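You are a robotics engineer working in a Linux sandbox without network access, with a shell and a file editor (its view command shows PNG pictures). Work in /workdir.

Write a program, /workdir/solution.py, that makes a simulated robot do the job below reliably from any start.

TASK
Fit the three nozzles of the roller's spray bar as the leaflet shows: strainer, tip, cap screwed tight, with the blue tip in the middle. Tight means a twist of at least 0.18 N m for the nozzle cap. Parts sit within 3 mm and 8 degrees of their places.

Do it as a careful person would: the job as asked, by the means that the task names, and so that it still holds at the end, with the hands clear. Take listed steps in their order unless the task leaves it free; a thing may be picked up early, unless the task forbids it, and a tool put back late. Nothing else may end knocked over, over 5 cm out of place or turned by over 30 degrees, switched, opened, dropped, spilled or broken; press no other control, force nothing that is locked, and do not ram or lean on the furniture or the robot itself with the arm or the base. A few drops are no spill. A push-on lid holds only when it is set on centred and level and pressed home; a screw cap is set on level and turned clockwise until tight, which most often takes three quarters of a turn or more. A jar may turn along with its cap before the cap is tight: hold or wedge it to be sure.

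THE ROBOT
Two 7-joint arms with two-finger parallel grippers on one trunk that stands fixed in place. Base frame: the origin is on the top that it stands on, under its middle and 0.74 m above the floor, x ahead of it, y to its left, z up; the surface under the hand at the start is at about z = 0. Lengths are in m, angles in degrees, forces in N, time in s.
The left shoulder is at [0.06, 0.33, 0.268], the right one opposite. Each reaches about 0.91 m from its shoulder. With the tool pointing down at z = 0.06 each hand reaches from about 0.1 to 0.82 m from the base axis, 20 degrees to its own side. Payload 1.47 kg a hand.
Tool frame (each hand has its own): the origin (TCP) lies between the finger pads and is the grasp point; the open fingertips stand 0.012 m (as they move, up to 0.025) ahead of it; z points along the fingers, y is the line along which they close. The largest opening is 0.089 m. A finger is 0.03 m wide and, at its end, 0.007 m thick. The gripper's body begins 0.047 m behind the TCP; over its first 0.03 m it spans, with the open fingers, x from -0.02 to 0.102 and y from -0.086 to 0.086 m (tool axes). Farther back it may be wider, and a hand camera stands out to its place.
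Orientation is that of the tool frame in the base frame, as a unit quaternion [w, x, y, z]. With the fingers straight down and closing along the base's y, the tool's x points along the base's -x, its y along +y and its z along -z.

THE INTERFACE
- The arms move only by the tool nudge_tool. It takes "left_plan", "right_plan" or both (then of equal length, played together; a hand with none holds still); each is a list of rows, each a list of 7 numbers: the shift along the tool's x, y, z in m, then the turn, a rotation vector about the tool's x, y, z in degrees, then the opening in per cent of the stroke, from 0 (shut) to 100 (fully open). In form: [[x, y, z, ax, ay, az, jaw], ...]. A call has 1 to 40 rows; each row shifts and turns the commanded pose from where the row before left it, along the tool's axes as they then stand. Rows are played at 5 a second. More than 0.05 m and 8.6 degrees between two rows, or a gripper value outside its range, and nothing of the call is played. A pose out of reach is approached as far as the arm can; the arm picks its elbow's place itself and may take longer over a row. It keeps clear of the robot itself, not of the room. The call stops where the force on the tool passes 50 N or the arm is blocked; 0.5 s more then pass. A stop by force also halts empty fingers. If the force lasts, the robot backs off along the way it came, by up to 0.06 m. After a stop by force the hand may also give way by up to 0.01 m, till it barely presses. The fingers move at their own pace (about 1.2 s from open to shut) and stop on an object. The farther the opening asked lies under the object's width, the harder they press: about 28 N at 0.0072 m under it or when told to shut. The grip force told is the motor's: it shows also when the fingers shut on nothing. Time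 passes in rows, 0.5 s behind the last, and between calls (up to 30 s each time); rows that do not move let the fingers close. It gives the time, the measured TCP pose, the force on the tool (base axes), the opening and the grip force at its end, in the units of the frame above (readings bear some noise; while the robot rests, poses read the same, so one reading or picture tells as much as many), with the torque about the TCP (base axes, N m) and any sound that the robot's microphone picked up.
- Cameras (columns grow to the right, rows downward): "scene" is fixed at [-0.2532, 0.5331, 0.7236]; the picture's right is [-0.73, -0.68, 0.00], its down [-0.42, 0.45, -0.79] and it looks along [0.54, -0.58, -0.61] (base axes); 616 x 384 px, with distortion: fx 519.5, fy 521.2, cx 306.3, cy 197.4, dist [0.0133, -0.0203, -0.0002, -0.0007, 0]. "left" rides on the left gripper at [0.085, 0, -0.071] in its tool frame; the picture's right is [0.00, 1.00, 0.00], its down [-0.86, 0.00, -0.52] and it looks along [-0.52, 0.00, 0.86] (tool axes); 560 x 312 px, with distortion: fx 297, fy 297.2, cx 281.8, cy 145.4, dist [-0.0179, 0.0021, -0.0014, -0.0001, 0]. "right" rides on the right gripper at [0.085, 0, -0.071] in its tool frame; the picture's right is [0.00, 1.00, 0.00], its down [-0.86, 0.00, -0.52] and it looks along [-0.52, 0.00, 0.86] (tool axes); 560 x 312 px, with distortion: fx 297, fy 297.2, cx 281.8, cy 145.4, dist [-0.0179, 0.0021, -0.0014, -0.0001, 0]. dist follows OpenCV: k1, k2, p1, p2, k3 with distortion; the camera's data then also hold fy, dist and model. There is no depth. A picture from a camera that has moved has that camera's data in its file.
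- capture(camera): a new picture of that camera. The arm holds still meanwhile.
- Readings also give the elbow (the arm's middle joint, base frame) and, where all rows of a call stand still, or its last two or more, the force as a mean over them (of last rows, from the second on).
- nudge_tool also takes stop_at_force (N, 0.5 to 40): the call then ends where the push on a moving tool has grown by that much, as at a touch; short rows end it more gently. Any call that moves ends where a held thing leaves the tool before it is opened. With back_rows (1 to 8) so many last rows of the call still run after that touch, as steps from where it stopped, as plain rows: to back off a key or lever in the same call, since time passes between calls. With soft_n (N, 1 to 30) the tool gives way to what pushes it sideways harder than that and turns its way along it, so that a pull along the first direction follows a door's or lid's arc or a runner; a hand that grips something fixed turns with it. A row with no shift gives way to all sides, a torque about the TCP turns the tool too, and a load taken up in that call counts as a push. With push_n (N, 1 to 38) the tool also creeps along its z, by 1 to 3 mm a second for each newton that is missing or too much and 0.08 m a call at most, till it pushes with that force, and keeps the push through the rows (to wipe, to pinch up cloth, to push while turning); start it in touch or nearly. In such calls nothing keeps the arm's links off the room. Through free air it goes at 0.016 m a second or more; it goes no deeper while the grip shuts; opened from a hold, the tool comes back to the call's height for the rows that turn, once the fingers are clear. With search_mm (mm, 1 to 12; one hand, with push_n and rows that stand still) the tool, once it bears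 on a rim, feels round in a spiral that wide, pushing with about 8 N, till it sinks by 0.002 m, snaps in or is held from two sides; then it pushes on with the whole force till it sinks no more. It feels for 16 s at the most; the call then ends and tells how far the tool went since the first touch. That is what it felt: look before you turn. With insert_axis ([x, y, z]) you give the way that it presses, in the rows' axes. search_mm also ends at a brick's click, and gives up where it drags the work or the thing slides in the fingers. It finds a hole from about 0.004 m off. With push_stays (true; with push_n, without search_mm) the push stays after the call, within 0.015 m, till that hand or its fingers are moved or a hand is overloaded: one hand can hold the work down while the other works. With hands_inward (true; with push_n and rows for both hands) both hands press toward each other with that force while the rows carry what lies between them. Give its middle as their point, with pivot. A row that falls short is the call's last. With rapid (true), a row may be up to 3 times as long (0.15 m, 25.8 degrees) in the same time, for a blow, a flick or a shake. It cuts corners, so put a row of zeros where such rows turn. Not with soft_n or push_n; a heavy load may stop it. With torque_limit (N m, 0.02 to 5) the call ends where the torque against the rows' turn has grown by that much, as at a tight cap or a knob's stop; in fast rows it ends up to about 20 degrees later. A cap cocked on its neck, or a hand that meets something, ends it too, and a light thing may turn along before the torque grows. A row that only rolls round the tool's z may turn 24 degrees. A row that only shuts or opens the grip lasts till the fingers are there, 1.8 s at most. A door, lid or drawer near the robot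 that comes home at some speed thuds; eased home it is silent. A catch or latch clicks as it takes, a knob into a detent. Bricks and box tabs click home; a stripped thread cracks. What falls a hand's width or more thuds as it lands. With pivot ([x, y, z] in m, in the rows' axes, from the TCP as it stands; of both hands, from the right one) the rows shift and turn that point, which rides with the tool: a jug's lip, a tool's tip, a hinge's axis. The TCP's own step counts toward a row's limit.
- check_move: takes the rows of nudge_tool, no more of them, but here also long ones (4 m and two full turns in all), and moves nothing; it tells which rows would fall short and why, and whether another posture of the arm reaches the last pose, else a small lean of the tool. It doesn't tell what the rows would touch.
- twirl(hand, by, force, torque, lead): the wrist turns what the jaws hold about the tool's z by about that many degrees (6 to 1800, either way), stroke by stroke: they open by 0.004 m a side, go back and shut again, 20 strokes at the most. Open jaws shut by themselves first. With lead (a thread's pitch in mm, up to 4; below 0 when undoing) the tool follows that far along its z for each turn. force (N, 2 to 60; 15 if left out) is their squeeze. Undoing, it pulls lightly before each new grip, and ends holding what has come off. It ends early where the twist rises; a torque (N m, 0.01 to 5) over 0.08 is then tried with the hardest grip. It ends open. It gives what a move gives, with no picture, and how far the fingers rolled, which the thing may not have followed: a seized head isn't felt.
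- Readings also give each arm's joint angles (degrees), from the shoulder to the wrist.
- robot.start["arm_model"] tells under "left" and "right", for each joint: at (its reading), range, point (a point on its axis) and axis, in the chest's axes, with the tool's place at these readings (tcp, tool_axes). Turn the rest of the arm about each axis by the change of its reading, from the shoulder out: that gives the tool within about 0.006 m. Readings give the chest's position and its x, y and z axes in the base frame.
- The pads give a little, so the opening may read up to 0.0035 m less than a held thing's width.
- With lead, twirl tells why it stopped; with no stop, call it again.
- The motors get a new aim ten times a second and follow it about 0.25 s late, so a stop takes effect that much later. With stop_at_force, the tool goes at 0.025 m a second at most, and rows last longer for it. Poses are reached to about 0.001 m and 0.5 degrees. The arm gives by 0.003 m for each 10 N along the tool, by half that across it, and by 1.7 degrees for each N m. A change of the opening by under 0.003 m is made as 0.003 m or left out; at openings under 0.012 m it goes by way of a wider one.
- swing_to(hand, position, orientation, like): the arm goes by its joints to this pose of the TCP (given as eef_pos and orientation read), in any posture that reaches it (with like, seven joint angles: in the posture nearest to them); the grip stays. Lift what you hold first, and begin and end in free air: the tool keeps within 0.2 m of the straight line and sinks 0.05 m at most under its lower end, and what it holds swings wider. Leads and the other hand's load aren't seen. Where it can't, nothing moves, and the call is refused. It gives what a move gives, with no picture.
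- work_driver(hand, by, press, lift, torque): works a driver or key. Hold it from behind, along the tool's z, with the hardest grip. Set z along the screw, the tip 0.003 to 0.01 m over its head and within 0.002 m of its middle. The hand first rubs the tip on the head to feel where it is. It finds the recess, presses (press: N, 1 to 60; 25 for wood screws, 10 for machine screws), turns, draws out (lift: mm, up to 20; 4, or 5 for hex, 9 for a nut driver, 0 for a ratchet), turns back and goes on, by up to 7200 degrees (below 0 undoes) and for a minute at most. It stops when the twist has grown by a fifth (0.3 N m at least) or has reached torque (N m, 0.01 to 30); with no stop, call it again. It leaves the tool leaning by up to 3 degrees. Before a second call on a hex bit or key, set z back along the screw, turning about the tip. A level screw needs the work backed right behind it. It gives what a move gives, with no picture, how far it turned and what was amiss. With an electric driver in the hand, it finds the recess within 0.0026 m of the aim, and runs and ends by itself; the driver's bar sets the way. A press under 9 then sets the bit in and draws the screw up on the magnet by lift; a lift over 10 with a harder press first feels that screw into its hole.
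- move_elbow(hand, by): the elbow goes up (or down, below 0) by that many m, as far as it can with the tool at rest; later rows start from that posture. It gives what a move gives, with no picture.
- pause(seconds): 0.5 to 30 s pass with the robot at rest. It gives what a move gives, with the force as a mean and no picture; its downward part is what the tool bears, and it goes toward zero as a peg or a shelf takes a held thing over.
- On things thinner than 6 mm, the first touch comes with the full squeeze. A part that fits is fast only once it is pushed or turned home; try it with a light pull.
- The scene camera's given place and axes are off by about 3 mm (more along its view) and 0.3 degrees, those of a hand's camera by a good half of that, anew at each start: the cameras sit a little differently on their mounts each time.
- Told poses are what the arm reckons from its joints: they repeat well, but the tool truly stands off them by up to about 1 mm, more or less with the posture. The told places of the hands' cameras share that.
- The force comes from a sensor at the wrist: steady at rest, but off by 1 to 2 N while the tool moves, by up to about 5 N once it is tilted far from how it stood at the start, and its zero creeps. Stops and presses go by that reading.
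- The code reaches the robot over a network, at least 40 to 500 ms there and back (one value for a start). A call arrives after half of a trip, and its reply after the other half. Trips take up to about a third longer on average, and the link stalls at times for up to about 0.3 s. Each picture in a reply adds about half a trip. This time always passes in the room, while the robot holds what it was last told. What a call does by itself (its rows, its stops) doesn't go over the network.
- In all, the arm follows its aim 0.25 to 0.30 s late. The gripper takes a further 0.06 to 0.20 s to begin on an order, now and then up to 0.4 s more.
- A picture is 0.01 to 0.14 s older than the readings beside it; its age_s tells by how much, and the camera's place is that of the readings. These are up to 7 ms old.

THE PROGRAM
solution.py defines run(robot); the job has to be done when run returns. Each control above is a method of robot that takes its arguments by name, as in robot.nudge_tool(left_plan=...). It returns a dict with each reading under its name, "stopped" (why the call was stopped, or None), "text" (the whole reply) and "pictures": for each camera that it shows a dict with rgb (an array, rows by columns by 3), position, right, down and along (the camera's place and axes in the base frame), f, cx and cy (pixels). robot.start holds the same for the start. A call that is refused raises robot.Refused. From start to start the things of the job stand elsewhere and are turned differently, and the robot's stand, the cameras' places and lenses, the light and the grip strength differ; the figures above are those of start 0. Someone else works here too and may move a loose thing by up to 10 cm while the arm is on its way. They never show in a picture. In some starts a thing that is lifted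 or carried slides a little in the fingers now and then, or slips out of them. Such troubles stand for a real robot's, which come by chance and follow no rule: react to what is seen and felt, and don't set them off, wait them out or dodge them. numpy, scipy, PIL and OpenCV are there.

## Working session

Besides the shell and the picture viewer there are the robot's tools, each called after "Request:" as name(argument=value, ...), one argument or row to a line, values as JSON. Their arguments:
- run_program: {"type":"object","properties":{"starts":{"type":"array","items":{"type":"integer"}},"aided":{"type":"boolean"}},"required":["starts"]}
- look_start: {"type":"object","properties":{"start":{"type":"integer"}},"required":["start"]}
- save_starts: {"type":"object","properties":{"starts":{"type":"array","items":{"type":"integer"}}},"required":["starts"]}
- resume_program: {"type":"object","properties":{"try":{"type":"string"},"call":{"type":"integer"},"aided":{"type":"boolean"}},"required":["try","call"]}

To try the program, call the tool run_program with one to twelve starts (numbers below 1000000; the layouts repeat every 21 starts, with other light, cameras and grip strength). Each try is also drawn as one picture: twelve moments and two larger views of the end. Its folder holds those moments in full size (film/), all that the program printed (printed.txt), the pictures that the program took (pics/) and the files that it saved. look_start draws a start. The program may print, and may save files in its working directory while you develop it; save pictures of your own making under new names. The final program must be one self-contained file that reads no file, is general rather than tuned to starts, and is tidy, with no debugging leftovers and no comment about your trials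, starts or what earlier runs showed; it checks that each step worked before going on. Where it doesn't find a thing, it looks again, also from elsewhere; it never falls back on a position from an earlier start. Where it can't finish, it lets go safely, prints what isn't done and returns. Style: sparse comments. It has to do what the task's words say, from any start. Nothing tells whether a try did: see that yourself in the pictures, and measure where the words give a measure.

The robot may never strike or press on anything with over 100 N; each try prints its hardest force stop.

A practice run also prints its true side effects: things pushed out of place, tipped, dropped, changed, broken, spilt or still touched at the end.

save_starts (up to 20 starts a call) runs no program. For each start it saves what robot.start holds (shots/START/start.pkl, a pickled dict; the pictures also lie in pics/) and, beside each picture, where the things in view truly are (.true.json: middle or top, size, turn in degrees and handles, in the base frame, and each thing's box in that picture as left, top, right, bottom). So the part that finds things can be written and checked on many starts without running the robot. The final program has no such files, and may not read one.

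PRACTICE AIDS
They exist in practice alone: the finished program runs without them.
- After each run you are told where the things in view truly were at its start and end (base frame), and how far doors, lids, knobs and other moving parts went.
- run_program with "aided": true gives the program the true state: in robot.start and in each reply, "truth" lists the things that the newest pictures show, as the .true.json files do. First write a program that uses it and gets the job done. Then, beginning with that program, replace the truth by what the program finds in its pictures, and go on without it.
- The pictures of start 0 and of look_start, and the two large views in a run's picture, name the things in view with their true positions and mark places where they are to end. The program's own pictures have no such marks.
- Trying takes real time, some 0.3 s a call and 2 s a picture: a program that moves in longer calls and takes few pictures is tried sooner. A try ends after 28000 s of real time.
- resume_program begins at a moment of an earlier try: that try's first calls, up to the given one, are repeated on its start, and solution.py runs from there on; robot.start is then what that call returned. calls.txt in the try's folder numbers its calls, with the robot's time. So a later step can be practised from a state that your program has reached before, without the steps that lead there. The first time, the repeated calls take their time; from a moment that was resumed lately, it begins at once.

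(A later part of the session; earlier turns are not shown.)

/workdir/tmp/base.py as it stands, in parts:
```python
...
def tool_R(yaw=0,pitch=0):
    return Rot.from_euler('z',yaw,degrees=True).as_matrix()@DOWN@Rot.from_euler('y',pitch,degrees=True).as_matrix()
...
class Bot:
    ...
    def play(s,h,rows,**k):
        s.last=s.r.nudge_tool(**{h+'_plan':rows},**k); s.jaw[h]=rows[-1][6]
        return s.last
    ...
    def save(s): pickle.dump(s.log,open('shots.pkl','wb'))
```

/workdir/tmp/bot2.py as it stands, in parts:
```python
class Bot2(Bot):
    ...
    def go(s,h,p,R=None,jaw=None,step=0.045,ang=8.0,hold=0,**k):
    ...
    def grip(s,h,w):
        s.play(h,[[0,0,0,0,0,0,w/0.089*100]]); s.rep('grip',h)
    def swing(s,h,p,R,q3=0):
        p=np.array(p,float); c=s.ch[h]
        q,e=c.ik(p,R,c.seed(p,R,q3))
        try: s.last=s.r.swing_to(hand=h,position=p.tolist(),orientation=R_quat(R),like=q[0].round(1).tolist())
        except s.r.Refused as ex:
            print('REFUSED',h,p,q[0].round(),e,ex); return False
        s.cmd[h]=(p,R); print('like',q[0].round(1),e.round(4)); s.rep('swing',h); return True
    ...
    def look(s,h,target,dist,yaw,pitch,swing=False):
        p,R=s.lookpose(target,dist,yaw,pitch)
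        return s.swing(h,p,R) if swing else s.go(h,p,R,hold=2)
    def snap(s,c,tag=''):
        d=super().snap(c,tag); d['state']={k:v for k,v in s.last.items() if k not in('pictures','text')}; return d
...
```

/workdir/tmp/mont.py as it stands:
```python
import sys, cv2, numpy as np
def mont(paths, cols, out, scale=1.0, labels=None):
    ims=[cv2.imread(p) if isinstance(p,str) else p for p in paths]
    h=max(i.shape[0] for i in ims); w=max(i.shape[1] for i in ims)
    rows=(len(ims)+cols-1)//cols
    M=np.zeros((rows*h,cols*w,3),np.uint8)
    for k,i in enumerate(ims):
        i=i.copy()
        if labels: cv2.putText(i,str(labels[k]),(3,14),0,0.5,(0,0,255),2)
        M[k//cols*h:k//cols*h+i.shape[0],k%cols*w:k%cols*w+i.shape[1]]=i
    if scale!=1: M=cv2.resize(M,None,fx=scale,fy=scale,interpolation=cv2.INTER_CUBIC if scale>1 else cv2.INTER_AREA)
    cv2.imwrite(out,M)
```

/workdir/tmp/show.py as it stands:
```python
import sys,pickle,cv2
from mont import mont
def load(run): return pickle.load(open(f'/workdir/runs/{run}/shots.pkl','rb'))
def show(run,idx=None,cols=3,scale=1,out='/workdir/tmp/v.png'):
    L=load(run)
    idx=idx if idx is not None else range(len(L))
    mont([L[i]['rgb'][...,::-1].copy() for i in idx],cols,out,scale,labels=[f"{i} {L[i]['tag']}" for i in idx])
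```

View /workdir/tmp/v0.png

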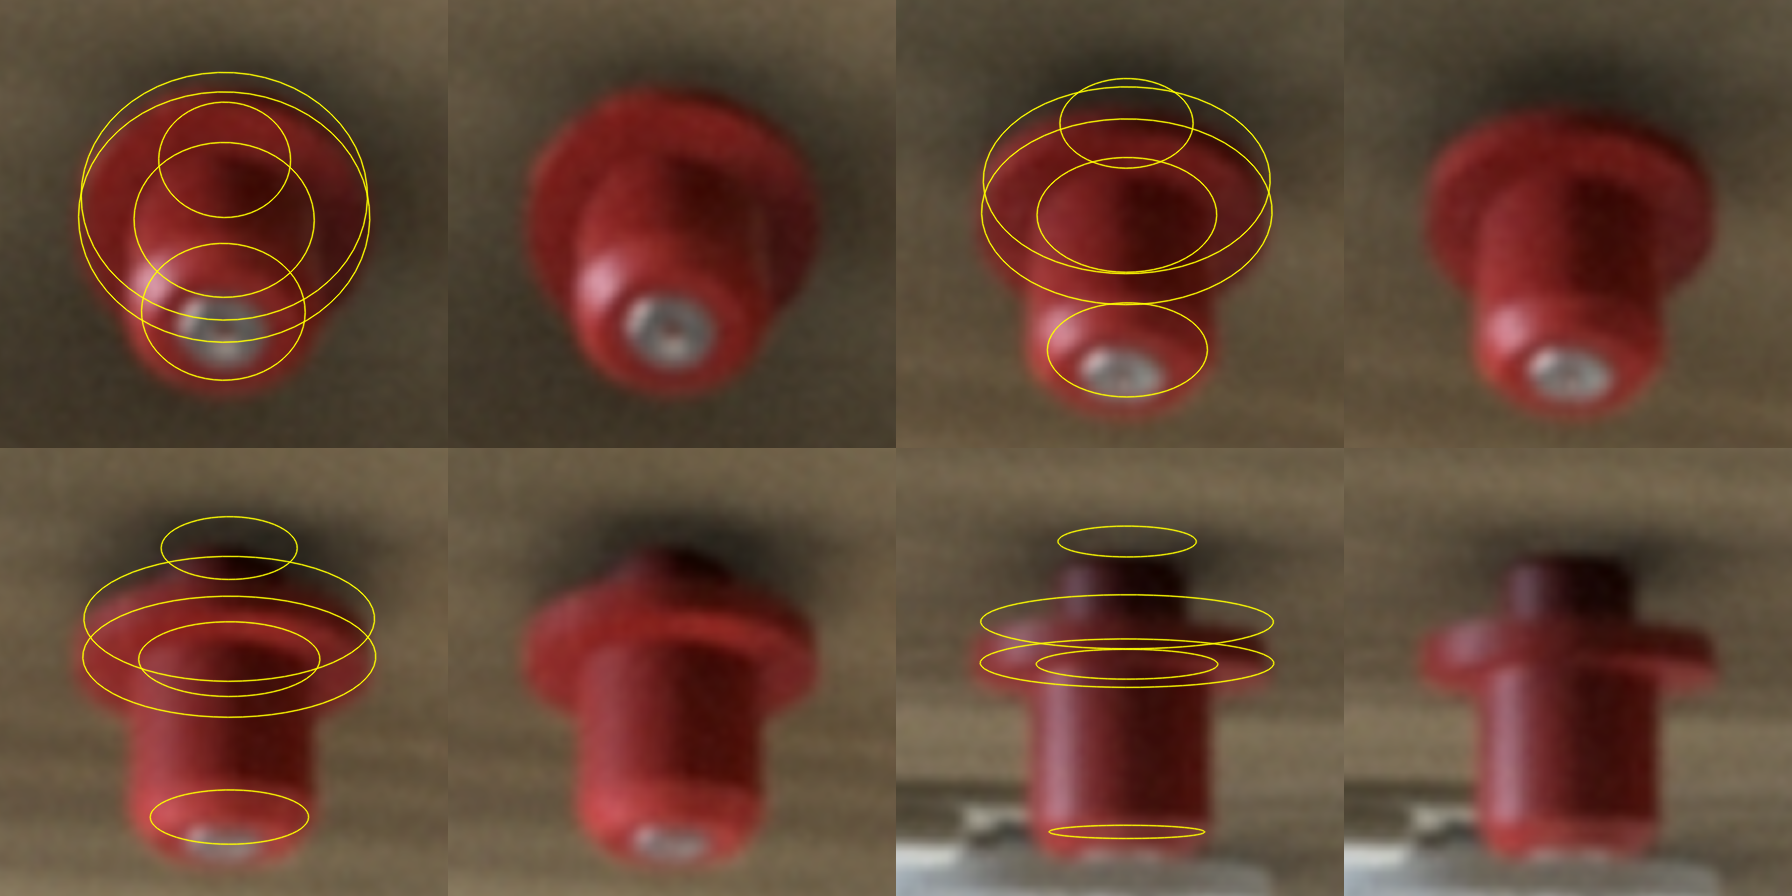

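```bash
cd /workdir; cat > tmp/e4.py <<'E'
def reach(w): return 0.0125+np.sqrt(0.055**2-(w/2-0.009)**2)-0.04204
def run(robot):
    b=Bot2(robot)
    h='right'
    N=np.array([0.3281,0.001,0.092])
    R=tool_R(-90,0)
    b.look('left',N+[0,0,0.005],0.22,-150,-35,True)
    b.snap('left','obs')
    def tr(name):
        r=robot.capture(camera='left')
        print('   truth',[(t['name'],t['centre'],t['yaw'],t['tilt']) for t in r['truth'] if np.linalg.norm(np.array(t['centre'])-N)<0.06])
    def pick(xy,ztip,w,wopen,yaw):
        R=tool_R(yaw,0)
        b.swing(h,[*xy,0.17],R); b.grip(h,wopen)
        b.go(h,[*xy,0.075],R,hold=2); b.snap(h,'above')
        b.go(h,[*xy,ztip+reach(w)],R,step=0.008,hold=2); b.snap(h,'around')
        b.grip(h,w-0.008); b.snap(h,'gripped')
        b.go(h,[*xy,0.18],R,step=0.02,hold=1); b.snap(h,'lifted')
    def obs(tag): b.snap(h,tag); b.snap('left',tag)
    # strainer
    pick([0.222,-0.09],0.026,0.021,0.04,0)
    R=tool_R(0,0)
    z=reach(0.021)+0.026
    b.go(h,N+[0,0,z+0.02],R,hold=2); obs('over')
    b.go(h,N+[0,0,z+0.003],R,hold=2); obs('over')
    b.go(h,N+[0,0,z-0.035],R,step=0.002,stop_at_force=3); obs('in'); tr('')
    b.grip(h,0.035); obs('open'); tr('')
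    b.go(h,N+[0,0,0.09],R); obs('up')
    # tip
    pick([0.231,0.029],0.0105,0.013,0.035,0)
    z=reach(0.013)+0.0105
    b.go(h,N+[0,0,z+0.008],R,hold=2); obs('over')
    b.go(h,N+[0,0,z-0.01],R,step=0.001,stop_at_force=3); obs('in'); tr('')
    b.grip(h,0.03); obs('open'); tr('')
    b.go(h,N+[0,0,0.09],R); obs('up')
    # cap
    pick([0.158,-0.085],0.003,0.033,0.055,57-180)
    z=reach(0.033)+0.003
    b.go(h,N+[0,0,z+0.06],R,hold=2); obs('over')
    b.go(h,N+[0,0,z+0.022],R,hold=2); obs('over')
    b.go(h,N+[0,0,z-0.02],R,step=0.001,stop_at_force=4); obs('in'); tr('')
    b.save()
E
cat tmp/base.py tmp/kin.py tmp/bot2.py tmp/e4.py > solution.py
```

```text
(no output)
```

Request:
run_program(
  starts=[0],
  aided=true,
)

```text
start 0: the program ran to its end; ended at 78 s after 73 calls; force stops 0; side effects: none; picture: runs/007_start0/film.png
truly, at the start (base frame, m): nozzle strainer middle [0.256, 0.1, 0.016], turned -150.0 degrees; red spray tip middle [0.071, -0.175, 0.011], turned -18.0 degrees; nozzle strainer middle [0.222, -0.09, 0.016], turned -124.0 degrees; blue spray tip middle [0.231, 0.029, 0.011], turned 2.0 degrees; nozzle strainer middle [0.099, 0.126, 0.016], turned -104.0 degrees; red spray tip middle [0.378, -0.306, 0.011], turned -60.0 degrees; nozzle cap middle [0.383, 0.049, 0.009], turned -75.0 degrees; nozzle cap middle [0.289, -0.013, 0.009], turned 100.0 degrees; nozzle cap middle [0.158, -0.085, 0.009], turned 57.0 degrees; spray bar leaflet middle [0.551, 0.056, 0.133], turned -93.0 degrees; hose clips box middle [0.665, 0.47, 0.045], turned -84.0 degrees
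truly, at the end (base frame, m): nozzle strainer middle [0.256, 0.1, 0.016], turned -150.0 degrees; red spray tip middle [0.071, -0.175, 0.011], turned -18.0 degrees; nozzle strainer middle [0.329, 0.0, 0.08], turned -124.0 degrees; blue spray tip middle [0.33, 0.0, 0.1], turned 1.0 degrees; nozzle strainer middle [0.099, 0.126, 0.016], turned -104.0 degrees; red spray tip middle [0.378, -0.306, 0.011], turned -60.0 degrees; nozzle cap middle [0.383, 0.049, 0.009], turned -75.0 degrees; nozzle cap middle [0.289, -0.013, 0.009], turned 100.0 degrees; nozzle cap middle [0.124, -0.163, 0.009], turned 63.0 degrees; spray bar leaflet middle [0.551, 0.056, 0.133], turned -93.0 degrees
s much as was asked; the commanded pose now lies on the row's line, as far along as the tool got 
   truth [('nozzle strainer', [0.329, 0.0, 0.08], -124.0, 0), ('blue spray tip', [0.328, 0.0, 0.104], 2.0, 0)]
grip right [0.3281 0.001  0.1294] err [ 0.1 -0.1  0. ] deg 0.16 t 46.1 F [-0.1, -0.4, 0.2] M [0.06, 0.0, 0.01] w 0.0299 0.0 [55.3, -0.2, -4.3, 134.7, 0.0, 45.6, -129.1]  
   truth [('nozzle strainer', [0.329, 0.0, 0.08], -124.0, 0), ('blue spray tip', [0.33, 0.0, 0.1], 1.0, 0)]
go right [0.3281 0.001  0.182 ] err [0.4 0.1 0.6] deg 0.11 t 47.8 F [0.0, 0.0, 0.1] M [0.0, 0.02, 0.0] w 0.0299 0.1 [54.8, -5.2, -3.8, 130.5, -0.4, 54.7, -128.8]  
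like [ 68.2 -39.3   0.  160.5  -0.   58.8  11.2] [0.]
swing right [ 0.158 -0.085  0.17 ] err [ 0.2 -0.1  0.2] deg 0.29 t 51.7 F [0.1, -0.2, -0.2] M [0.04, 0.02, 0.01] w 0.0299 0.1 [66.3, -39.6, 1.8, 160.7, 1.3, 58.7, 10.2]  
grip right [ 0.158 -0.085  0.17 ] err [ 0.1 -0.1  0. ] deg 0.29 t 53.1 F [0.2, -0.1, 0.0] M [0.02, 0.04, 0.01] w 0.0548 0.2 [66.4, -39.5, 1.8, 160.7, 1.3, 58.7, 10.2]  
go right [ 0.158 -0.085  0.075] err [-0.5 -0.4  0.3] deg 0.17 t 54.8 F [0.0, -0.3, 0.1] M [0.04, 0.01, 0.0] w 0.0548 0.0 [65.8, -24.7, 3.0, 169.3, 2.1, 35.3, 9.9]  
go right [ 0.158  -0.085   0.0279] err [-0.7 -0.2  0.2] deg 0.17 t 57.2 F [0.0, -0.2, 0.1] M [0.04, 0.0, 0.01] w 0.0548 0.0 [65.3, -12.1, 3.7, 170.7, 2.1, 21.2, 10.0]  
grip right [ 0.158  -0.085   0.0279] err [-0.7 -0.2  0.2] deg 0.29 t 58.9 F [0.2, -0.3, 0.2] M [0.04, 0.04, 0.01] w 0.0249 0.1 [65.3, -12.1, 3.7, 170.7, 2.1, 21.2, 10.0]  
go right [ 0.158 -0.085  0.18 ] err [ 0.2 -0.3  0.3] deg 0.29 t 61.5 F [0.0, -0.4, -0.2] M [0.07, 0.01, 0.0] w 0.0249 0.1 [66.0, -40.5, 2.1, 159.5, 1.5, 60.8, 9.9]  
go right [0.3281 0.001  0.1799] err [-0.2 -0.5 -0. ] deg 0.28 t 66.0 F [0.1, -0.2, -0.2] M [0.03, 0.02, 0.0] w 0.0249 0.0 [81.1, -5.7, -29.6, 130.7, -3.5, 54.4, -126.4]  
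go right [0.3281 0.001  0.1419] err [-0.1 -0.6  0.1] deg 0.28 t 67.6 F [0.1, -0.3, -0.1] M [0.04, 0.02, 0.01] w 0.0249 0.1 [80.6, -1.7, -29.5, 133.8, -1.2, 47.9, -128.2]  
go right [0.3281 0.001  0.1039] err [-0.4  0.1  0. ] deg 0.28 t 77.0 F [-0.2, -0.8, 0.4] M [0.04, 0.03, 0.0] w 0.0249 0.6 [79.8, 3.3, -28.7, 136.0, 2.3, 41.4, -130.8] stopped in row 40 (right hand): the force on the tool changed by as much as was asked; the commanded pose now lies on the row's line, as far along as the tool got 
   truth [('nozzle strainer', [0.329, 0.0, 0.08], -124.0, 0), ('blue spray tip', [0.33, 0.0, 0.1], 1.0, 0)]
```

```bash
cd /workdir; head -38 runs/007_start0/printed.txt | cut -c1-260 | sed 's/\[[-0-9., ]\{30,\}\]//' ; cd tmp; python3 -c "
from show import *
L=load('007_start0'); print([(i,l['cam'][0],l['tag']) for i,l in enumerate(L)])
for l in L: l['rgb']=l['rgb'][60:260,180:380]
mont([l['rgb'][...,::-1].copy() for l in L[:32]],8,'v0.png',1.2,labels=[f'{i} '+l['tag'] for i,l in enumerate(L)])"
```

```text
like  [0.]
swing left [0.4068 0.0464 0.1766] err [-0.1 -0.1  0.1] deg 0.21 t 4.3 F [0.7, -0.8, 0.9] M [0.13, 0.02, -0.09] w 0.0889 0.1   
like  [0.]
swing right [ 0.222 -0.09   0.17 ] err [-0.5  0.5 -0.1] deg 0.20 t 6.1 F [0.1, 0.0, 0.1] M [-0.01, 0.03, 0.0] w 0.0889 0.0   
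grip right [ 0.222 -0.09   0.17 ] err [-0.1 -0.5  0.6] deg 0.28 t 7.8 F [-0.1, 0.0, 0.0] M [0.0, 0.0, 0.01] w 0.0405 0.1   
go right [ 0.222 -0.09   0.075] err [-0.2 -0.1  0.3] deg 0.28 t 9.4 F [0.0, 0.0, 0.2] M [-0.01, 0.02, 0.01] w 0.0405 0.0   
go right [ 0.222  -0.09    0.0514] err [-0.4 -0.2 -0.4] deg 0.28 t 11.2 F [0.1, -0.1, 0.0] M [0.0, 0.02, 0.01] w 0.0405 0.1   
grip right [ 0.222  -0.09    0.0514] err [-0.4 -0.2 -0.3] deg 0.28 t 13.4 F [0.1, 0.1, 0.3] M [-0.03, 0.01, 0.01] w 0.0205 26.9   
go right [ 0.222 -0.09   0.18 ] err [-0.1  0.   0.3] deg 0.28 t 15.9 F [-0.2, 0.0, -0.1] M [0.0, -0.02, 0.0] w 0.0205 26.9   
go right [0.3281 0.001  0.1634] err [-0.1  0.4 -0.5] deg 0.28 t 17.9 F [0.0, -0.1, -0.3] M [0.0, 0.0, 0.0] w 0.0205 27.6   
go right [0.3281 0.001  0.1464] err [-0.1  0.3  0.1] deg 0.28 t 19.5 F [0.1, -0.2, 0.0] M [0.02, 0.02, 0.0] w 0.0205 27.5   
go right [0.3281 0.001  0.1173] err [0.6 0.2 0. ] deg 0.28 t 24.1 F [-0.4, -0.4, 0.6] M [0.01, -0.03, 0.01] w 0.0205 27.7  stopped in row 18 (right hand): the force on the tool changed by as much as was asked; the com
   truth [('nozzle strainer', [0.33, 0.0, 0.082], -124.0, 1)]
grip right [0.3281 0.001  0.1173] err [0.6 0.2 0. ] deg 0.28 t 25.9 F [-0.1, -0.1, 0.1] M [0.02, -0.02, 0.01] w 0.0348 0.1   
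   truth [('nozzle strainer', [0.33, 0.0, 0.08], -125.0, 0)]
go right [0.3281 0.001  0.182 ] err [0.1 0.3 0.7] deg 0.28 t 27.7 F [-0.1, -0.1, 0.1] M [0.01, -0.01, 0.0] w 0.0348 0.0   
like  [0.]
swing right [0.231 0.029 0.17 ] err [1.  0.  0.2] deg 0.16 t 30.0 F [-0.1, -0.2, 0.0] M [0.03, -0.01, 0.01] w 0.0348 0.1   
grip right [0.231 0.029 0.17 ] err [-0.6  0.1  0.3] deg 0.16 t 31.6 F [0.2, 0.0, -0.3] M [0.0, 0.04, 0.01] w 0.0348 0.1   
go right [0.231 0.029 0.075] err [-0.2 -0.2 -0.4] deg 0.16 t 33.3 F [0.1, -0.1, -0.2] M [0.02, 0.02, 0.01] w 0.0348 0.0   
go right [0.231  0.029  0.0359] err [-0.1  0.3  0.2] deg 0.11 t 35.5 F [-0.1, -0.2, 0.1] M [0.02, -0.01, 0.0] w 0.0348 0.0   
grip right [0.231  0.029  0.0359] err [-0.1  0.2 -0. ] deg 0.11 t 37.1 F [-0.2, -0.3, -0.2] M [0.05, -0.03, 0.0] w 0.0128 18.3   
go right [0.231 0.029 0.18 ] err [-0.1 -0.1  0.4] deg 0.16 t 39.8 F [-0.1, 0.0, -0.1] M [0.01, -0.02, 0.0] w 0.0128 18.1   
go right [0.3281 0.001  0.1359] err [-0.2 -0.4 -0.4] deg 0.11 t 41.6 F [-0.1, -0.4, 0.0] M [0.05, -0.02, 0.01] w 0.0128 18.2   
go right [0.3281 0.001  0.1294] err [ 0.1 -0.2  0. ] deg 0.16 t 44.3 F [0.0, -0.2, 0.1] M [0.02, -0.01, 0.01] w 0.0128 18.2  stopped in row 8 (right hand): the force on the tool changed by as much as was asked; the c
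   truth [('nozzle strainer', [0.329, 0.0, 0.08], -124.0, 0), ('blue spray tip', [0.328, 0.0, 0.104], 2.0, 0)]
grip right [0.3281 0.001  0.1294] err [ 0.1 -0.1  0. ] deg 0.16 t 46.1 F [-0.1, -0.4, 0.2] M [0.06, 0.0, 0.01] w 0.0299 0.0   
   truth [('nozzle strainer', [0.329, 0.0, 0.08], -124.0, 0), ('blue spray tip', [0.33, 0.0, 0.1], 1.0, 0)]
go right [0.3281 0.001  0.182 ] err [0.4 0.1 0.6] deg 0.11 t 47.8 F [0.0, 0.0, 0.1] M [0.0, 0.02, 0.0] w 0.0299 0.1   
like  [0.]
swing right [ 0.158 -0.085  0.17 ] err [ 0.2 -0.1  0.2] deg 0.29 t 51.7 F [0.1, -0.2, -0.2] M [0.04, 0.02, 0.01] w 0.0299 0.1   
grip right [ 0.158 -0.085  0.17 ] err [ 0.1 -0.1  0. ] deg 0.29 t 53.1 F [0.2, -0.1, 0.0] M [0.02, 0.04, 0.01] w 0.0548 0.2   
go right [ 0.158 -0.085  0.075] err [-0.5 -0.4  0.3] deg 0.17 t 54.8 F [0.0, -0.3, 0.1] M [0.04, 0.01, 0.0] w 0.0548 0.0   
go right [ 0.158  -0.085   0.0279] err [-0.7 -0.2  0.2] deg 0.17 t 57.2 F [0.0, -0.2, 0.1] M [0.04, 0.0, 0.01] w 0.0548 0.0   
grip right [ 0.158  -0.085   0.0279] err [-0.7 -0.2  0.2] deg 0.29 t 58.9 F [0.2, -0.3, 0.2] M [0.04, 0.04, 0.01] w 0.0249 0.1   
go right [ 0.158 -0.085  0.18 ] err [ 0.2 -0.3  0.3] deg 0.29 t 61.5 F [0.0, -0.4, -0.2] M [0.07, 0.01, 0.0] w 0.0249 0.1   
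go right [0.3281 0.001  0.1799] err [-0.2 -0.5 -0. ] deg 0.28 t 66.0 F [0.1, -0.2, -0.2] M [0.03, 0.02, 0.0] w 0.0249 0.0   
go right [0.3281 0.001  0.1419] err [-0.1 -0.6  0.1] deg 0.28 t 67.6 F [0.1, -0.3, -0.1] M [0.04, 0.02, 0.01] w 0.0249 0.1   
[(0, 'l', 'obs'), (1, 'r', 'above'), (2, 'r', 'around'), (3, 'r', 'gripped'), (4, 'r', 'lifted'), (5, 'r', 'over'), (6, 'l', 'over'), (7, 'r', 'over'), (8, 'l', 'over'), (9, 'r', 'in'), (10, 'l', 'in'), (11, 'r', 'open'), (12, 'l', 'open'), (13, 'r', 'up'), (14, 'l', 'up'), (15, 'r', 'above'), (16, 'r', 'around'), (17, 'r', 'gripped'), (18, 'r', 'lifted'), (19, 'r', 'over'), (20, 'l', 'over'), (21, 'r', 'in'), (22, 'l', 'in'), (23, 'r', 'open'), (24, 'l', 'open'), (25, 'r', 'up'), (26, 'l', 'up'), (27, 'r', 'above'), (28, 'r', 'around'), (29, 'r', 'gripped'), (30, 'r', 'lifted'), (31, 'r', 'over'), (32, 'l', 'over'), (33, 'r', 'over'), (34, 'l', 'over'), (35, 'r', 'in'), (36, 'l', 'in')]
```

View /workdir/tmp/v0.png

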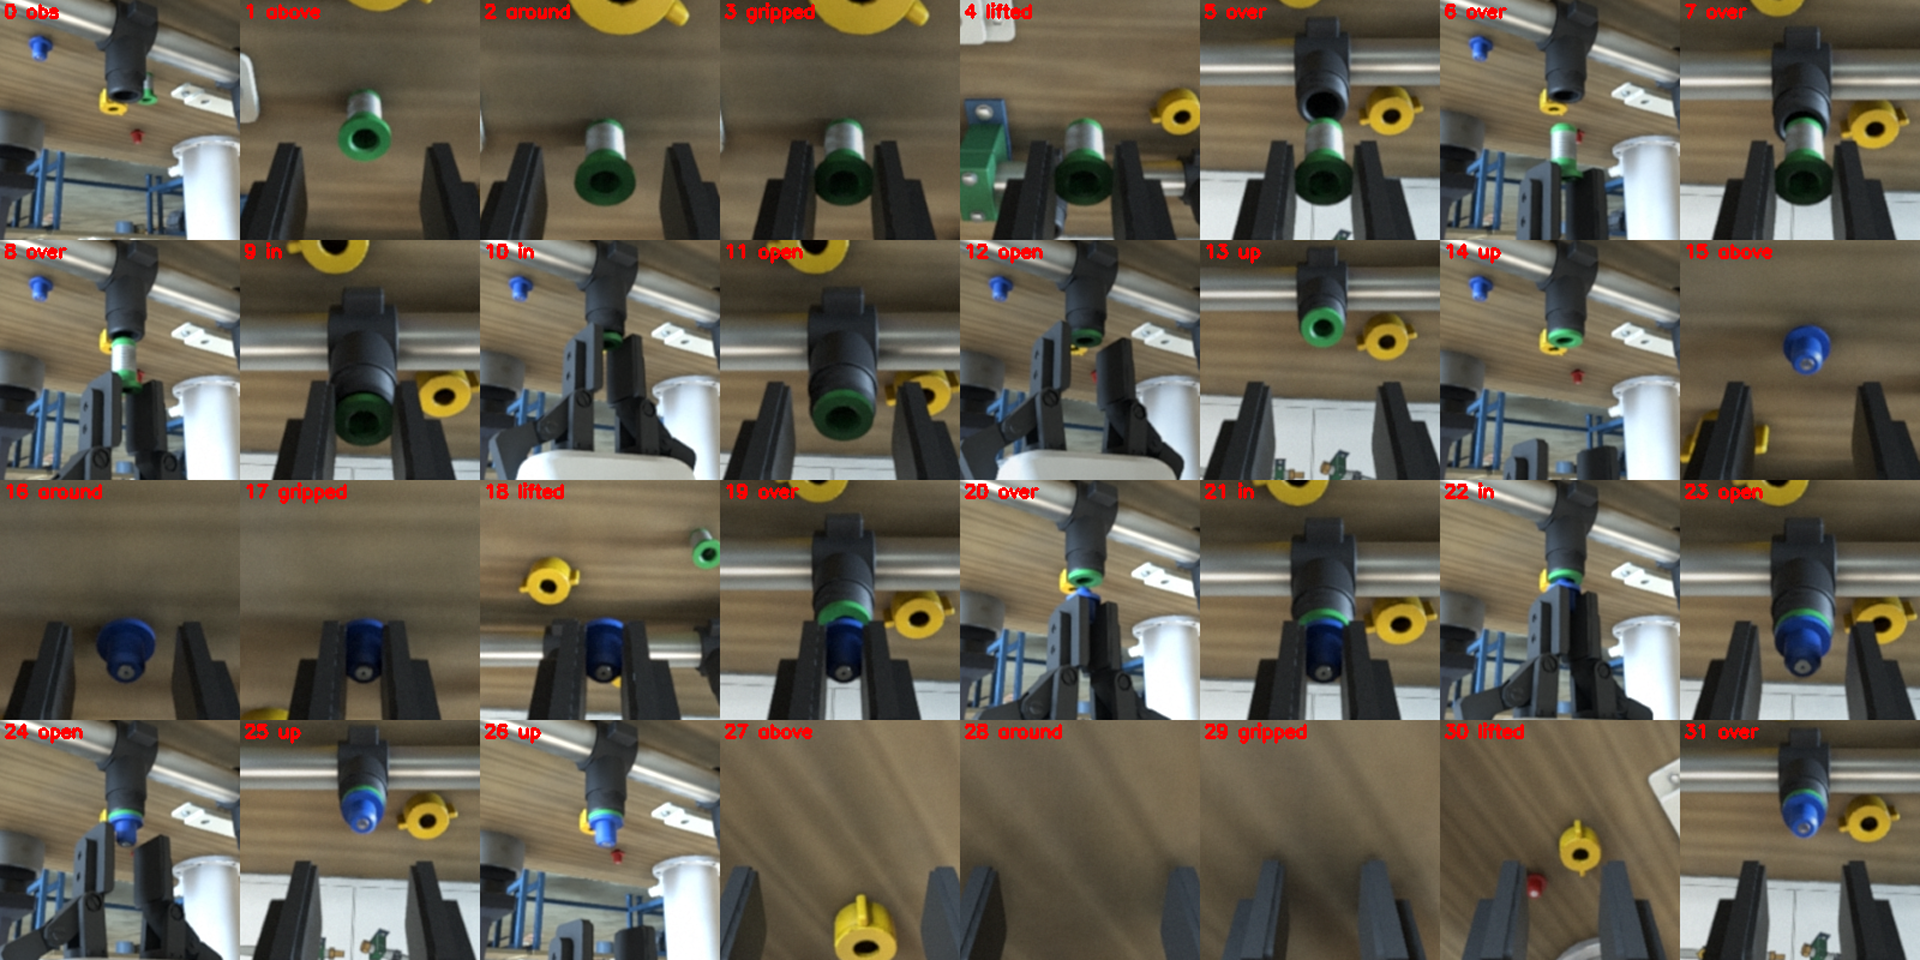

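```bash
cd /workdir; sed -n 48,62p runs/007_start0/calls.txt; cat > tmp/e5.py <<'E'
def reach(w): return 0.0125+np.sqrt(0.055**2-(w/2-0.009)**2)-0.04204
def run(robot):
    b=Bot2(robot); b.jaw['right']=0.03/0.089*100
    h='right'
    N=np.array([0.3295,0.000,0.092])
    def tr(name=''):
        r=robot.capture(camera='left')
        print('   truth',[(t['name'],t['centre'],t['yaw'],t['tilt']) for t in r['truth'] if np.linalg.norm(np.array(t['centre'])-N)<0.04])
    def obs(tag): b.snap(h,tag); b.snap('left',tag)
    xy=[0.158,-0.085]; R=tool_R(57-180,0)
    b.swing(h,[*xy,0.2],R); b.grip(h,0.055)
    T=robot.capture(camera=h)['truth']
    t=min([t for t in T if 'cap' in t['name']],key=lambda t:np.linalg.norm(np.array(t['centre'][:2])-xy)); print(t)
    xy=t['centre'][:2]; R=tool_R(t['yaw']-180,0)
    b.go(h,[*xy,0.075],R,hold=2); b.snap(h,'above')
    b.go(h,[*xy,0.003+reach(0.033)],R,step=0.008,hold=2); b.snap(h,'around')
    b.grip(h,0.024); b.snap(h,'gripped')
    b.go(h,[*xy,0.18],R,step=0.02,hold=1); b.snap(h,'lifted')
    R=tool_R(25,0)
    z=reach(0.033)+0.003
    b.swing(h,N+[0,0,z+0.06],R); obs('over')
    b.go(h,N+[0,0,z+0.022],R,hold=2); obs('over')
    b.go(h,N+[0,0,z-0.02],R,step=0.001,stop_at_force=4); obs('in'); tr()
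    for i in range(30):
        r=b.play(h,[[0,0,0,0,0,5,b.jaw[h]]]*3+[[0,0,0,0,0,0,b.jaw[h]]]*2,push_n=5,torque_limit=0.3)
        print(i,r[h+'_eef_pos'],r[h+'_contact_force'],r[h+'_moment'],r[h+'_joint angles'],r['stopped'],r['text'].split('\n')[-1][:100] if 'chest axes' not in r['text'].split('\n')[-1] else '')
        if i%4==0: tr()
        if r['stopped'] or r[h+'_joint angles'][6]>160: break
    tr(); print(r['text']); obs('turned')
    b.save()
E
cat tmp/base.py tmp/kin.py tmp/bot2.py tmp/e5.py > solution.py
```

```text
48 46.3 s capture
49 46.4 s capture
50 46.6 s capture
51 47.8 s nudge_tool
52 47.9 s capture
53 48.0 s capture
54 51.7 s swing_to
55 53.1 s nudge_tool
56 54.8 s nudge_tool
57 54.9 s capture
58 57.2 s nudge_tool
59 57.4 s capture
60 58.9 s nudge_tool
61 59.0 s capture
62 61.5 s nudge_tool
```

Request:
resume_program(
  try="007_start0",
  call=51,
  aided=true,
)

```text
start 0: the program ran to its end; ended at 93 s after 36 calls; force stops 0; side effects: none; picture: runs/008_start0/film.png
truly, at the start (base frame, m): nozzle strainer middle [0.256, 0.1, 0.016], turned -150.0 degrees; red spray tip middle [0.071, -0.175, 0.011], turned -18.0 degrees; nozzle strainer middle [0.222, -0.09, 0.016], turned -124.0 degrees; blue spray tip middle [0.231, 0.029, 0.011], turned 2.0 degrees; nozzle strainer middle [0.099, 0.126, 0.016], turned -104.0 degrees; red spray tip middle [0.378, -0.306, 0.011], turned -60.0 degrees; nozzle cap middle [0.383, 0.049, 0.009], turned -75.0 degrees; nozzle cap middle [0.289, -0.013, 0.009], turned 100.0 degrees; nozzle cap middle [0.158, -0.085, 0.009], turned 57.0 degrees; spray bar leaflet middle [0.551, 0.056, 0.133], turned -93.0 degrees; hose clips box middle [0.665, 0.47, 0.045], turned -84.0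 degrees
truly, at the end (base frame, m): nozzle strainer middle [0.256, 0.1, 0.016], turned -150.0 degrees; red spray tip middle [0.071, -0.175, 0.011], turned -18.0 degrees; nozzle strainer middle [0.329, 0.0, 0.08], turned -124.0 degrees; blue spray tip middle [0.33, 0.0, 0.1], turned 1.0 degrees; nozzle strainer middle [0.099, 0.126, 0.016], turned -104.0 degrees; red spray tip middle [0.378, -0.306, 0.011], turned -60.0 degrees; nozzle cap middle [0.383, 0.049, 0.009], turned -75.0 degrees; nozzle cap middle [0.289, -0.013, 0.009], turned 100.0 degrees; nozzle cap middle [0.124, -0.163, 0.009], turned 63.0 degrees; spray bar leaflet middle [0.551, 0.056, 0.133], turned -93.0 degrees
iner', [0.329, 0.0, 0.08], -124.0, 0), ('blue spray tip', [0.33, 0.0, 0.1], 1.0, 0)]
1 [0.3305, 0.0005, 0.1041] [0.1, -0.1, 3.6] [0.06, -0.01, 0.01] [53.5, 2.8, -2.8, 136.2, 0.3, 40.7, -124.5] None 
2 [0.3312, -0.0, 0.1039] [0.7, -2.3, 6.1] [-0.01, 0.02, 0.03] [53.6, 2.8, -2.9, 136.2, 0.1, 40.8, -109.4] None 
3 [0.331, -0.0006, 0.104] [1.4, -1.8, 4.1] [-0.01, -0.02, 0.04] [53.6, 2.8, -3.1, 136.1, 0.5, 41.0, -94.7] None 
4 [0.3308, -0.0013, 0.1039] [0.9, -4.5, 5.5] [-0.07, 0.04, 0.05] [53.7, 2.8, -3.2, 136.2, 0.0, 41.0, -79.5] None 
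   truth [('nozzle strainer', [0.329, 0.0, 0.08], -124.0, 0), ('blue spray tip', [0.33, 0.0, 0.1], 1.0, 0)]
5 [0.3303, -0.0011, 0.104] [0.3, -3.3, 5.2] [-0.02, 0.05, 0.04] [53.9, 2.7, -3.2, 136.3, -0.1, 41.0, -64.0] None 
6 [0.3297, -0.0005, 0.1042] [-0.5, -2.6, 5.4] [0.02, 0.07, 0.04] [53.9, 2.8, -3.3, 136.1, 0.6, 41.2, -49.7] None 
7 [0.3292, -0.0002, 0.1042] [-0.5, -2.1, 5.3] [0.02, 0.03, 0.03] [54.1, 2.7, -3.3, 136.2, 0.2, 41.1, -34.5] None 
8 [0.329, 0.0013, 0.104] [0.4, 0.0, 0.8] [-0.03, -0.12, 0.13] [54.4, 2.6, -3.3, 136.6, -0.7, 40.3, -19.1] stopped in row 5 (right hand): the torque grew by the amount asked; the commanded pose is now the measured one stopped in row 5 (right hand): the torque grew by the amount asked; the commanded pose is now the me
   truth [('nozzle strainer', [0.329, 0.0, 0.08], -124.0, 0), ('blue spray tip', [0.33, 0.0, 0.1], 1.0, 0)]
   truth [('nozzle strainer', [0.329, 0.0, 0.08], -124.0, 0), ('blue spray tip', [0.33, 0.0, 0.1], 1.0, 0)]
clock: 92.1
left_eef_pos: [0.4091, 0.0468, 0.1769]
left_orientation: [0.079, 0.922, 0.246, -0.287]
left_contact_force: [1.7, -2.0, 0.8]
left_mean force: [5.09, -0.94, -0.6]
left_moment: [0.14, 0.01, -0.1]
left_gripper_width: 0.0889
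left_grasp_force: 0.1
left_joint angles: [26.8, 13.7, -1.8, 110.5, 28.8, 78.8, 43.3]
left_elbow: [0.1679, 0.277, 0.5399]
right_eef_pos: [0.329, 0.0013, 0.104]
right_orientation: [0.003, 0.815, 0.579, 0.006]
right_contact_force: [0.4, 0.0, 0.8]
right_mean force: [-1.35, -0.85, 4.53]
right_moment: [-0.03, -0.12, 0.13]
right_gripper_width: 0.0244
right_grasp_force: 1.4
right_joint angles: [54.4, 2.6, -3.3, 136.6, -0.7, 40.3, -19.1]
right_elbow: [0.101, -0.278, 0.5581]
right joints allow a turn about the tool's z of: [190.0, -150.0]
chest position: [-0.0, -0.0, 0.268]
chest axes: [[1.0, 0.0, 0.0], [0.0, 1.0, 0.0], [0.0, 0.0, 1.0]]
stopped in row 5 (right hand): the torque grew by the amount asked; the commanded pose is now the measured one
```

```bash
cd /workdir; head -14 runs/008_start0/printed.txt | cut -c1-260 | sed 's/\[[-0-9., ]\{30,\}\]//' ; cd tmp; python3 -c "
from show import *
show('008_start0',[0,1,3,5,9,11],3,1.0)"
```

```text
like  [0.]
swing right [ 0.158 -0.085  0.2  ] err [ 0.1 -0.2 -0.2] deg 0.26 t 51.3 F [0.0, -0.3, -0.2] M [0.04, 0.01, 0.0] w 0.0299 0.0   
grip right [ 0.158 -0.085  0.2  ] err [ 0.1 -0.1 -0.2] deg 0.26 t 52.8 F [-0.1, -0.3, -0.2] M [0.05, 0.0, 0.0] w 0.0548 0.0   
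{'name': 'nozzle cap', 'centre': [0.158, -0.085, 0.009], 'size': [0.046, 0.033, 0.018], 'yaw': 57.0, 'tilt': 0, 'foot_top_z': [0.0, 0.019]}
go right [ 0.158 -0.085  0.075] err [-0.7 -0.2  0.2] deg 0.12 t 54.6 F [0.0, -0.5, -0.1] M [0.08, 0.01, 0.01] w 0.0548 0.1   
go right [ 0.158  -0.085   0.0279] err [-0.2 -0.2  0.4] deg 0.12 t 57.1 F [0.1, -0.4, 0.0] M [0.05, 0.03, 0.01] w 0.0548 0.1   
grip right [ 0.158  -0.085   0.0279] err [-0.2 -0.2  0.4] deg 0.12 t 58.7 F [0.1, -0.4, -0.1] M [0.05, 0.02, 0.02] w 0.024 0.0   
go right [ 0.158 -0.085  0.18 ] err [0.1 0.1 0. ] deg 0.03 t 61.4 F [0.1, -0.3, -0.5] M [0.04, 0.04, 0.01] w 0.024 0.0   
like  [0.]
swing right [0.3295 0.     0.1799] err [-0.3 -0.2  0.4] deg 0.17 t 65.7 F [0.0, -0.1, -0.3] M [0.04, 0.02, 0.0] w 0.024 0.0   
go right [0.3295 0.     0.1419] err [-0.1  0.1  0.3] deg 0.17 t 67.3 F [-0.1, -0.3, -0.2] M [0.05, 0.0, 0.01] w 0.024 0.0   
go right [0.3295 0.     0.1042] err [0.  0.7 0. ] deg 0.12 t 76.3 F [-0.3, 0.0, 0.8] M [0.09, 0.01, 0.01] w 0.024 0.6  stopped in row 40 (right hand): the force on the tool changed by as much as was asked; the command
   truth [('nozzle strainer', [0.329, 0.0, 0.08], -124.0, 0), ('blue spray tip', [0.33, 0.0, 0.1], 1.0, 0)]
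0 [0.3301, 0.0007, 0.1041] [0.4, 0.0, 3.4] [0.06, -0.02, -0.01]  None 
```

View /workdir/tmp/v.png

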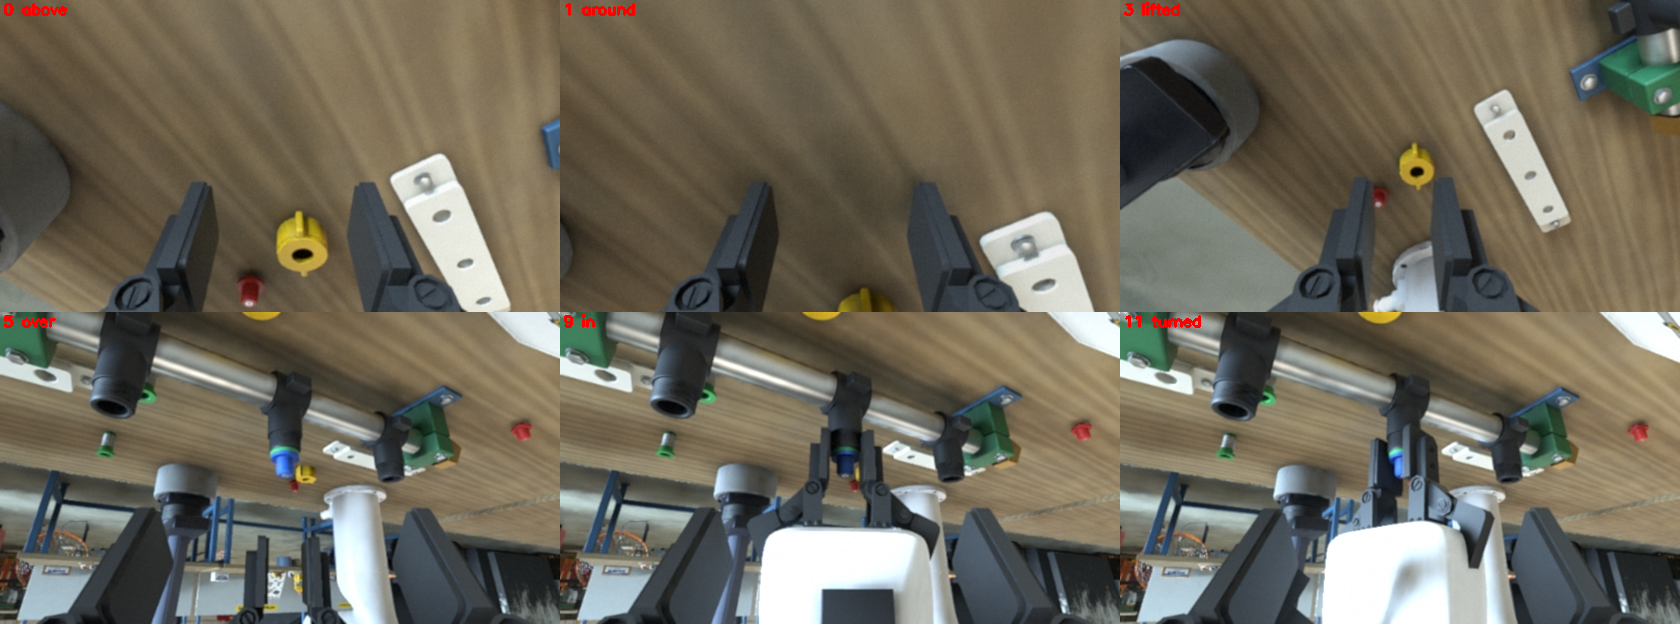

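```bash
cd /workdir; python3 - <<'E'
s=open('tmp/e5.py').read()
s=s.replace("""    b.swing(h,[*xy,0.2],R); b.grip(h,0.055)
""","""    b.look('left',N+[0,0,0.005],0.33,-120,-35,True)
    b.swing(h,[*xy,0.2],R); b.grip(h,0.055);b.go(h,[*xy,0.075],R,hold=2)
""")
s=s.replace("""    b.go(h,[*xy,0.075],R,hold=2); b.snap(h,'above')""","""    b.go(h,[*xy,0.075],R,hold=2); b.snap(h,'above')""")
s=s.replace("""    b.go(h,[*xy,0.18],R,step=0.02,hold=1); b.snap(h,'lifted')""","""    b.go(h,[*xy,0.18],R,step=0.02,hold=1); b.snap(h,'lifted')
    if b.last[h+'_gripper_width']<0.028: return""")
s=s.replace("xy=t['centre'][:2]; R=tool_R(t['yaw']-180,0)","xy=t['centre'][:2]; R=tool_R(t['yaw']-180,0)")
s=s.replace("xy=[0.158,-0.085]; R=tool_R(57-180,0)","xy=[0.289,-0.013]; R=tool_R(100-180,0)")
s=s.replace("xy=[0.289,-0.013]; R=tool_R(100-180,0)","xy=[0.383,0.049]; R=tool_R(-75,0)").replace("R=tool_R(t['yaw']-180,0)","R=tool_R(t['yaw'],0)")
s=s.replace("xy=[0.383,0.049]; R=tool_R(-75,0)","xy=[0.158,-0.085]; R=tool_R(57-180,0)").replace("R=tool_R(t['yaw'],0)","R=tool_R(t['yaw']-180,0)")
# the moved cap lies too near the right arm's base: use the left-over one beside the bar if so
s=s.replace("    xy=t['centre'][:2];","    if np.hypot(t['centre'][0]-0.06,t['centre'][1]+0.33)<0.22:\n        b.go(h,[*xy,0.2],R); t=dict(centre=[0.383,0.049],yaw=-75+180); b.swing(h,[0.383,0.049,0.2],tool_R(-75,0))\n    xy=t['centre'][:2];")
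open('tmp/e5.py','w').write(s)
E
cat tmp/e5.py | head -24; cat tmp/base.py tmp/kin.py tmp/bot2.py tmp/e5.py > solution.py
```

```text
def reach(w): return 0.0125+np.sqrt(0.055**2-(w/2-0.009)**2)-0.04204
def run(robot):
    b=Bot2(robot); b.jaw['right']=0.03/0.089*100
    h='right'
    N=np.array([0.3295,0.000,0.092])
    def tr(name=''):
        r=robot.capture(camera='left')
        print('   truth',[(t['name'],t['centre'],t['yaw'],t['tilt']) for t in r['truth'] if np.linalg.norm(np.array(t['centre'])-N)<0.04])
    def obs(tag): b.snap(h,tag); b.snap('left',tag)
    xy=[0.158,-0.085]; R=tool_R(57-180,0)
    b.look('left',N+[0,0,0.005],0.33,-120,-35,True)
    b.swing(h,[*xy,0.2],R); b.grip(h,0.055);b.go(h,[*xy,0.075],R,hold=2)
    T=robot.capture(camera=h)['truth']
    t=min([t for t in T if 'cap' in t['name']],key=lambda t:np.linalg.norm(np.array(t['centre'][:2])-xy)); print(t)
    if np.hypot(t['centre'][0]-0.06,t['centre'][1]+0.33)<0.22:
        b.go(h,[*xy,0.2],R); t=dict(centre=[0.383,0.049],yaw=-75+180); b.swing(h,[0.383,0.049,0.2],tool_R(-75,0))
    xy=t['centre'][:2]; R=tool_R(t['yaw']-180,0)
    b.go(h,[*xy,0.075],R,hold=2); b.snap(h,'above')
    b.go(h,[*xy,0.003+reach(0.033)],R,step=0.008,hold=2); b.snap(h,'around')
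    b.grip(h,0.024); b.snap(h,'gripped')
    b.go(h,[*xy,0.18],R,step=0.02,hold=1); b.snap(h,'lifted')
    if b.last[h+'_gripper_width']<0.028: return
    R=tool_R(25,0)
    z=reach(0.033)+0.003
```

```bash
cd /workdir; cat > tmp/e5.py <<'E'
def reach(w): return 0.0125+np.sqrt(0.055**2-(w/2-0.009)**2)-0.04204
def run(robot):
    b=Bot2(robot); b.jaw['right']=0.03/0.089*100
    h='left'; o='right'
    N=np.array([0.3295,0.000,0.092])
    def tr(name=''):
        r=robot.capture(camera=h)
        print('   truth',[(t['name'],t['centre'],t['yaw'],t['tilt']) for t in r['truth'] if np.linalg.norm(np.array(t['centre'])-N)<0.04])
    def obs(tag): b.snap(h,tag); b.snap(o,tag)
    b.swing(o,[0.3,-0.55,0.3],tool_R(-150,0))
    xy=[0.158,-0.085]; R=tool_R(57-180,0)
    b.swing(h,[*xy,0.2],R); b.grip(h,0.055);b.go(h,[*xy,0.075],R,hold=2)
    T=robot.capture(camera=h)['truth']
    t=min([t for t in T if 'cap' in t['name']],key=lambda t:np.linalg.norm(np.array(t['centre'][:2])-xy)); print(t)
    xy=t['centre'][:2]; R=tool_R(t['yaw']-180,0)
    b.go(h,[*xy,0.075],R,hold=2); b.snap(h,'above')
    b.go(h,[*xy,0.003+reach(0.033)],R,step=0.008,hold=2); b.snap(h,'around')
    b.grip(h,0.024); b.snap(h,'gripped')
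    b.go(h,[*xy,0.18],R,step=0.02,hold=1); b.snap(h,'lifted')
    if b.last[h+'_gripper_width']<0.028: return
    R=tool_R(-65,0)
    z=reach(0.033)+0.003
    b.swing(h,N+[0,0,z+0.06],R)
    b.grip(o,0.089); b.look(o,N+[0,0,0.005],0.33,110,-40,True)
    obs('over')
    b.go(h,N+[0,0,z+0.022],R,hold=2); obs('over')
    b.go(h,N+[0,0,z-0.02],R,step=0.001,stop_at_force=4); obs('in'); tr()
    for i in range(30):
        r=b.play(h,[[0,0,0,0,0,5,b.jaw[h]]]*3+[[0,0,0,0,0,0,b.jaw[h]]]*2,push_n=5,torque_limit=0.3)
        print(i,r[h+'_eef_pos'],r[h+'_contact_force'],r[h+'_moment'],r[h+'_joint angles'],r['stopped'],r['text'].split('\n')[-1][:100] if 'chest axes' not in r['text'].split('\n')[-1] else '')
        if i%4==0: tr()
        if r['stopped'] or abs(r[h+'_joint angles'][6])>160 and i>3: break
    tr(); print(r['text']); obs('turned')
    b.save()
E
cat tmp/base.py tmp/kin.py tmp/bot2.py tmp/e5.py > solution.py
```

```text
(no output)
```

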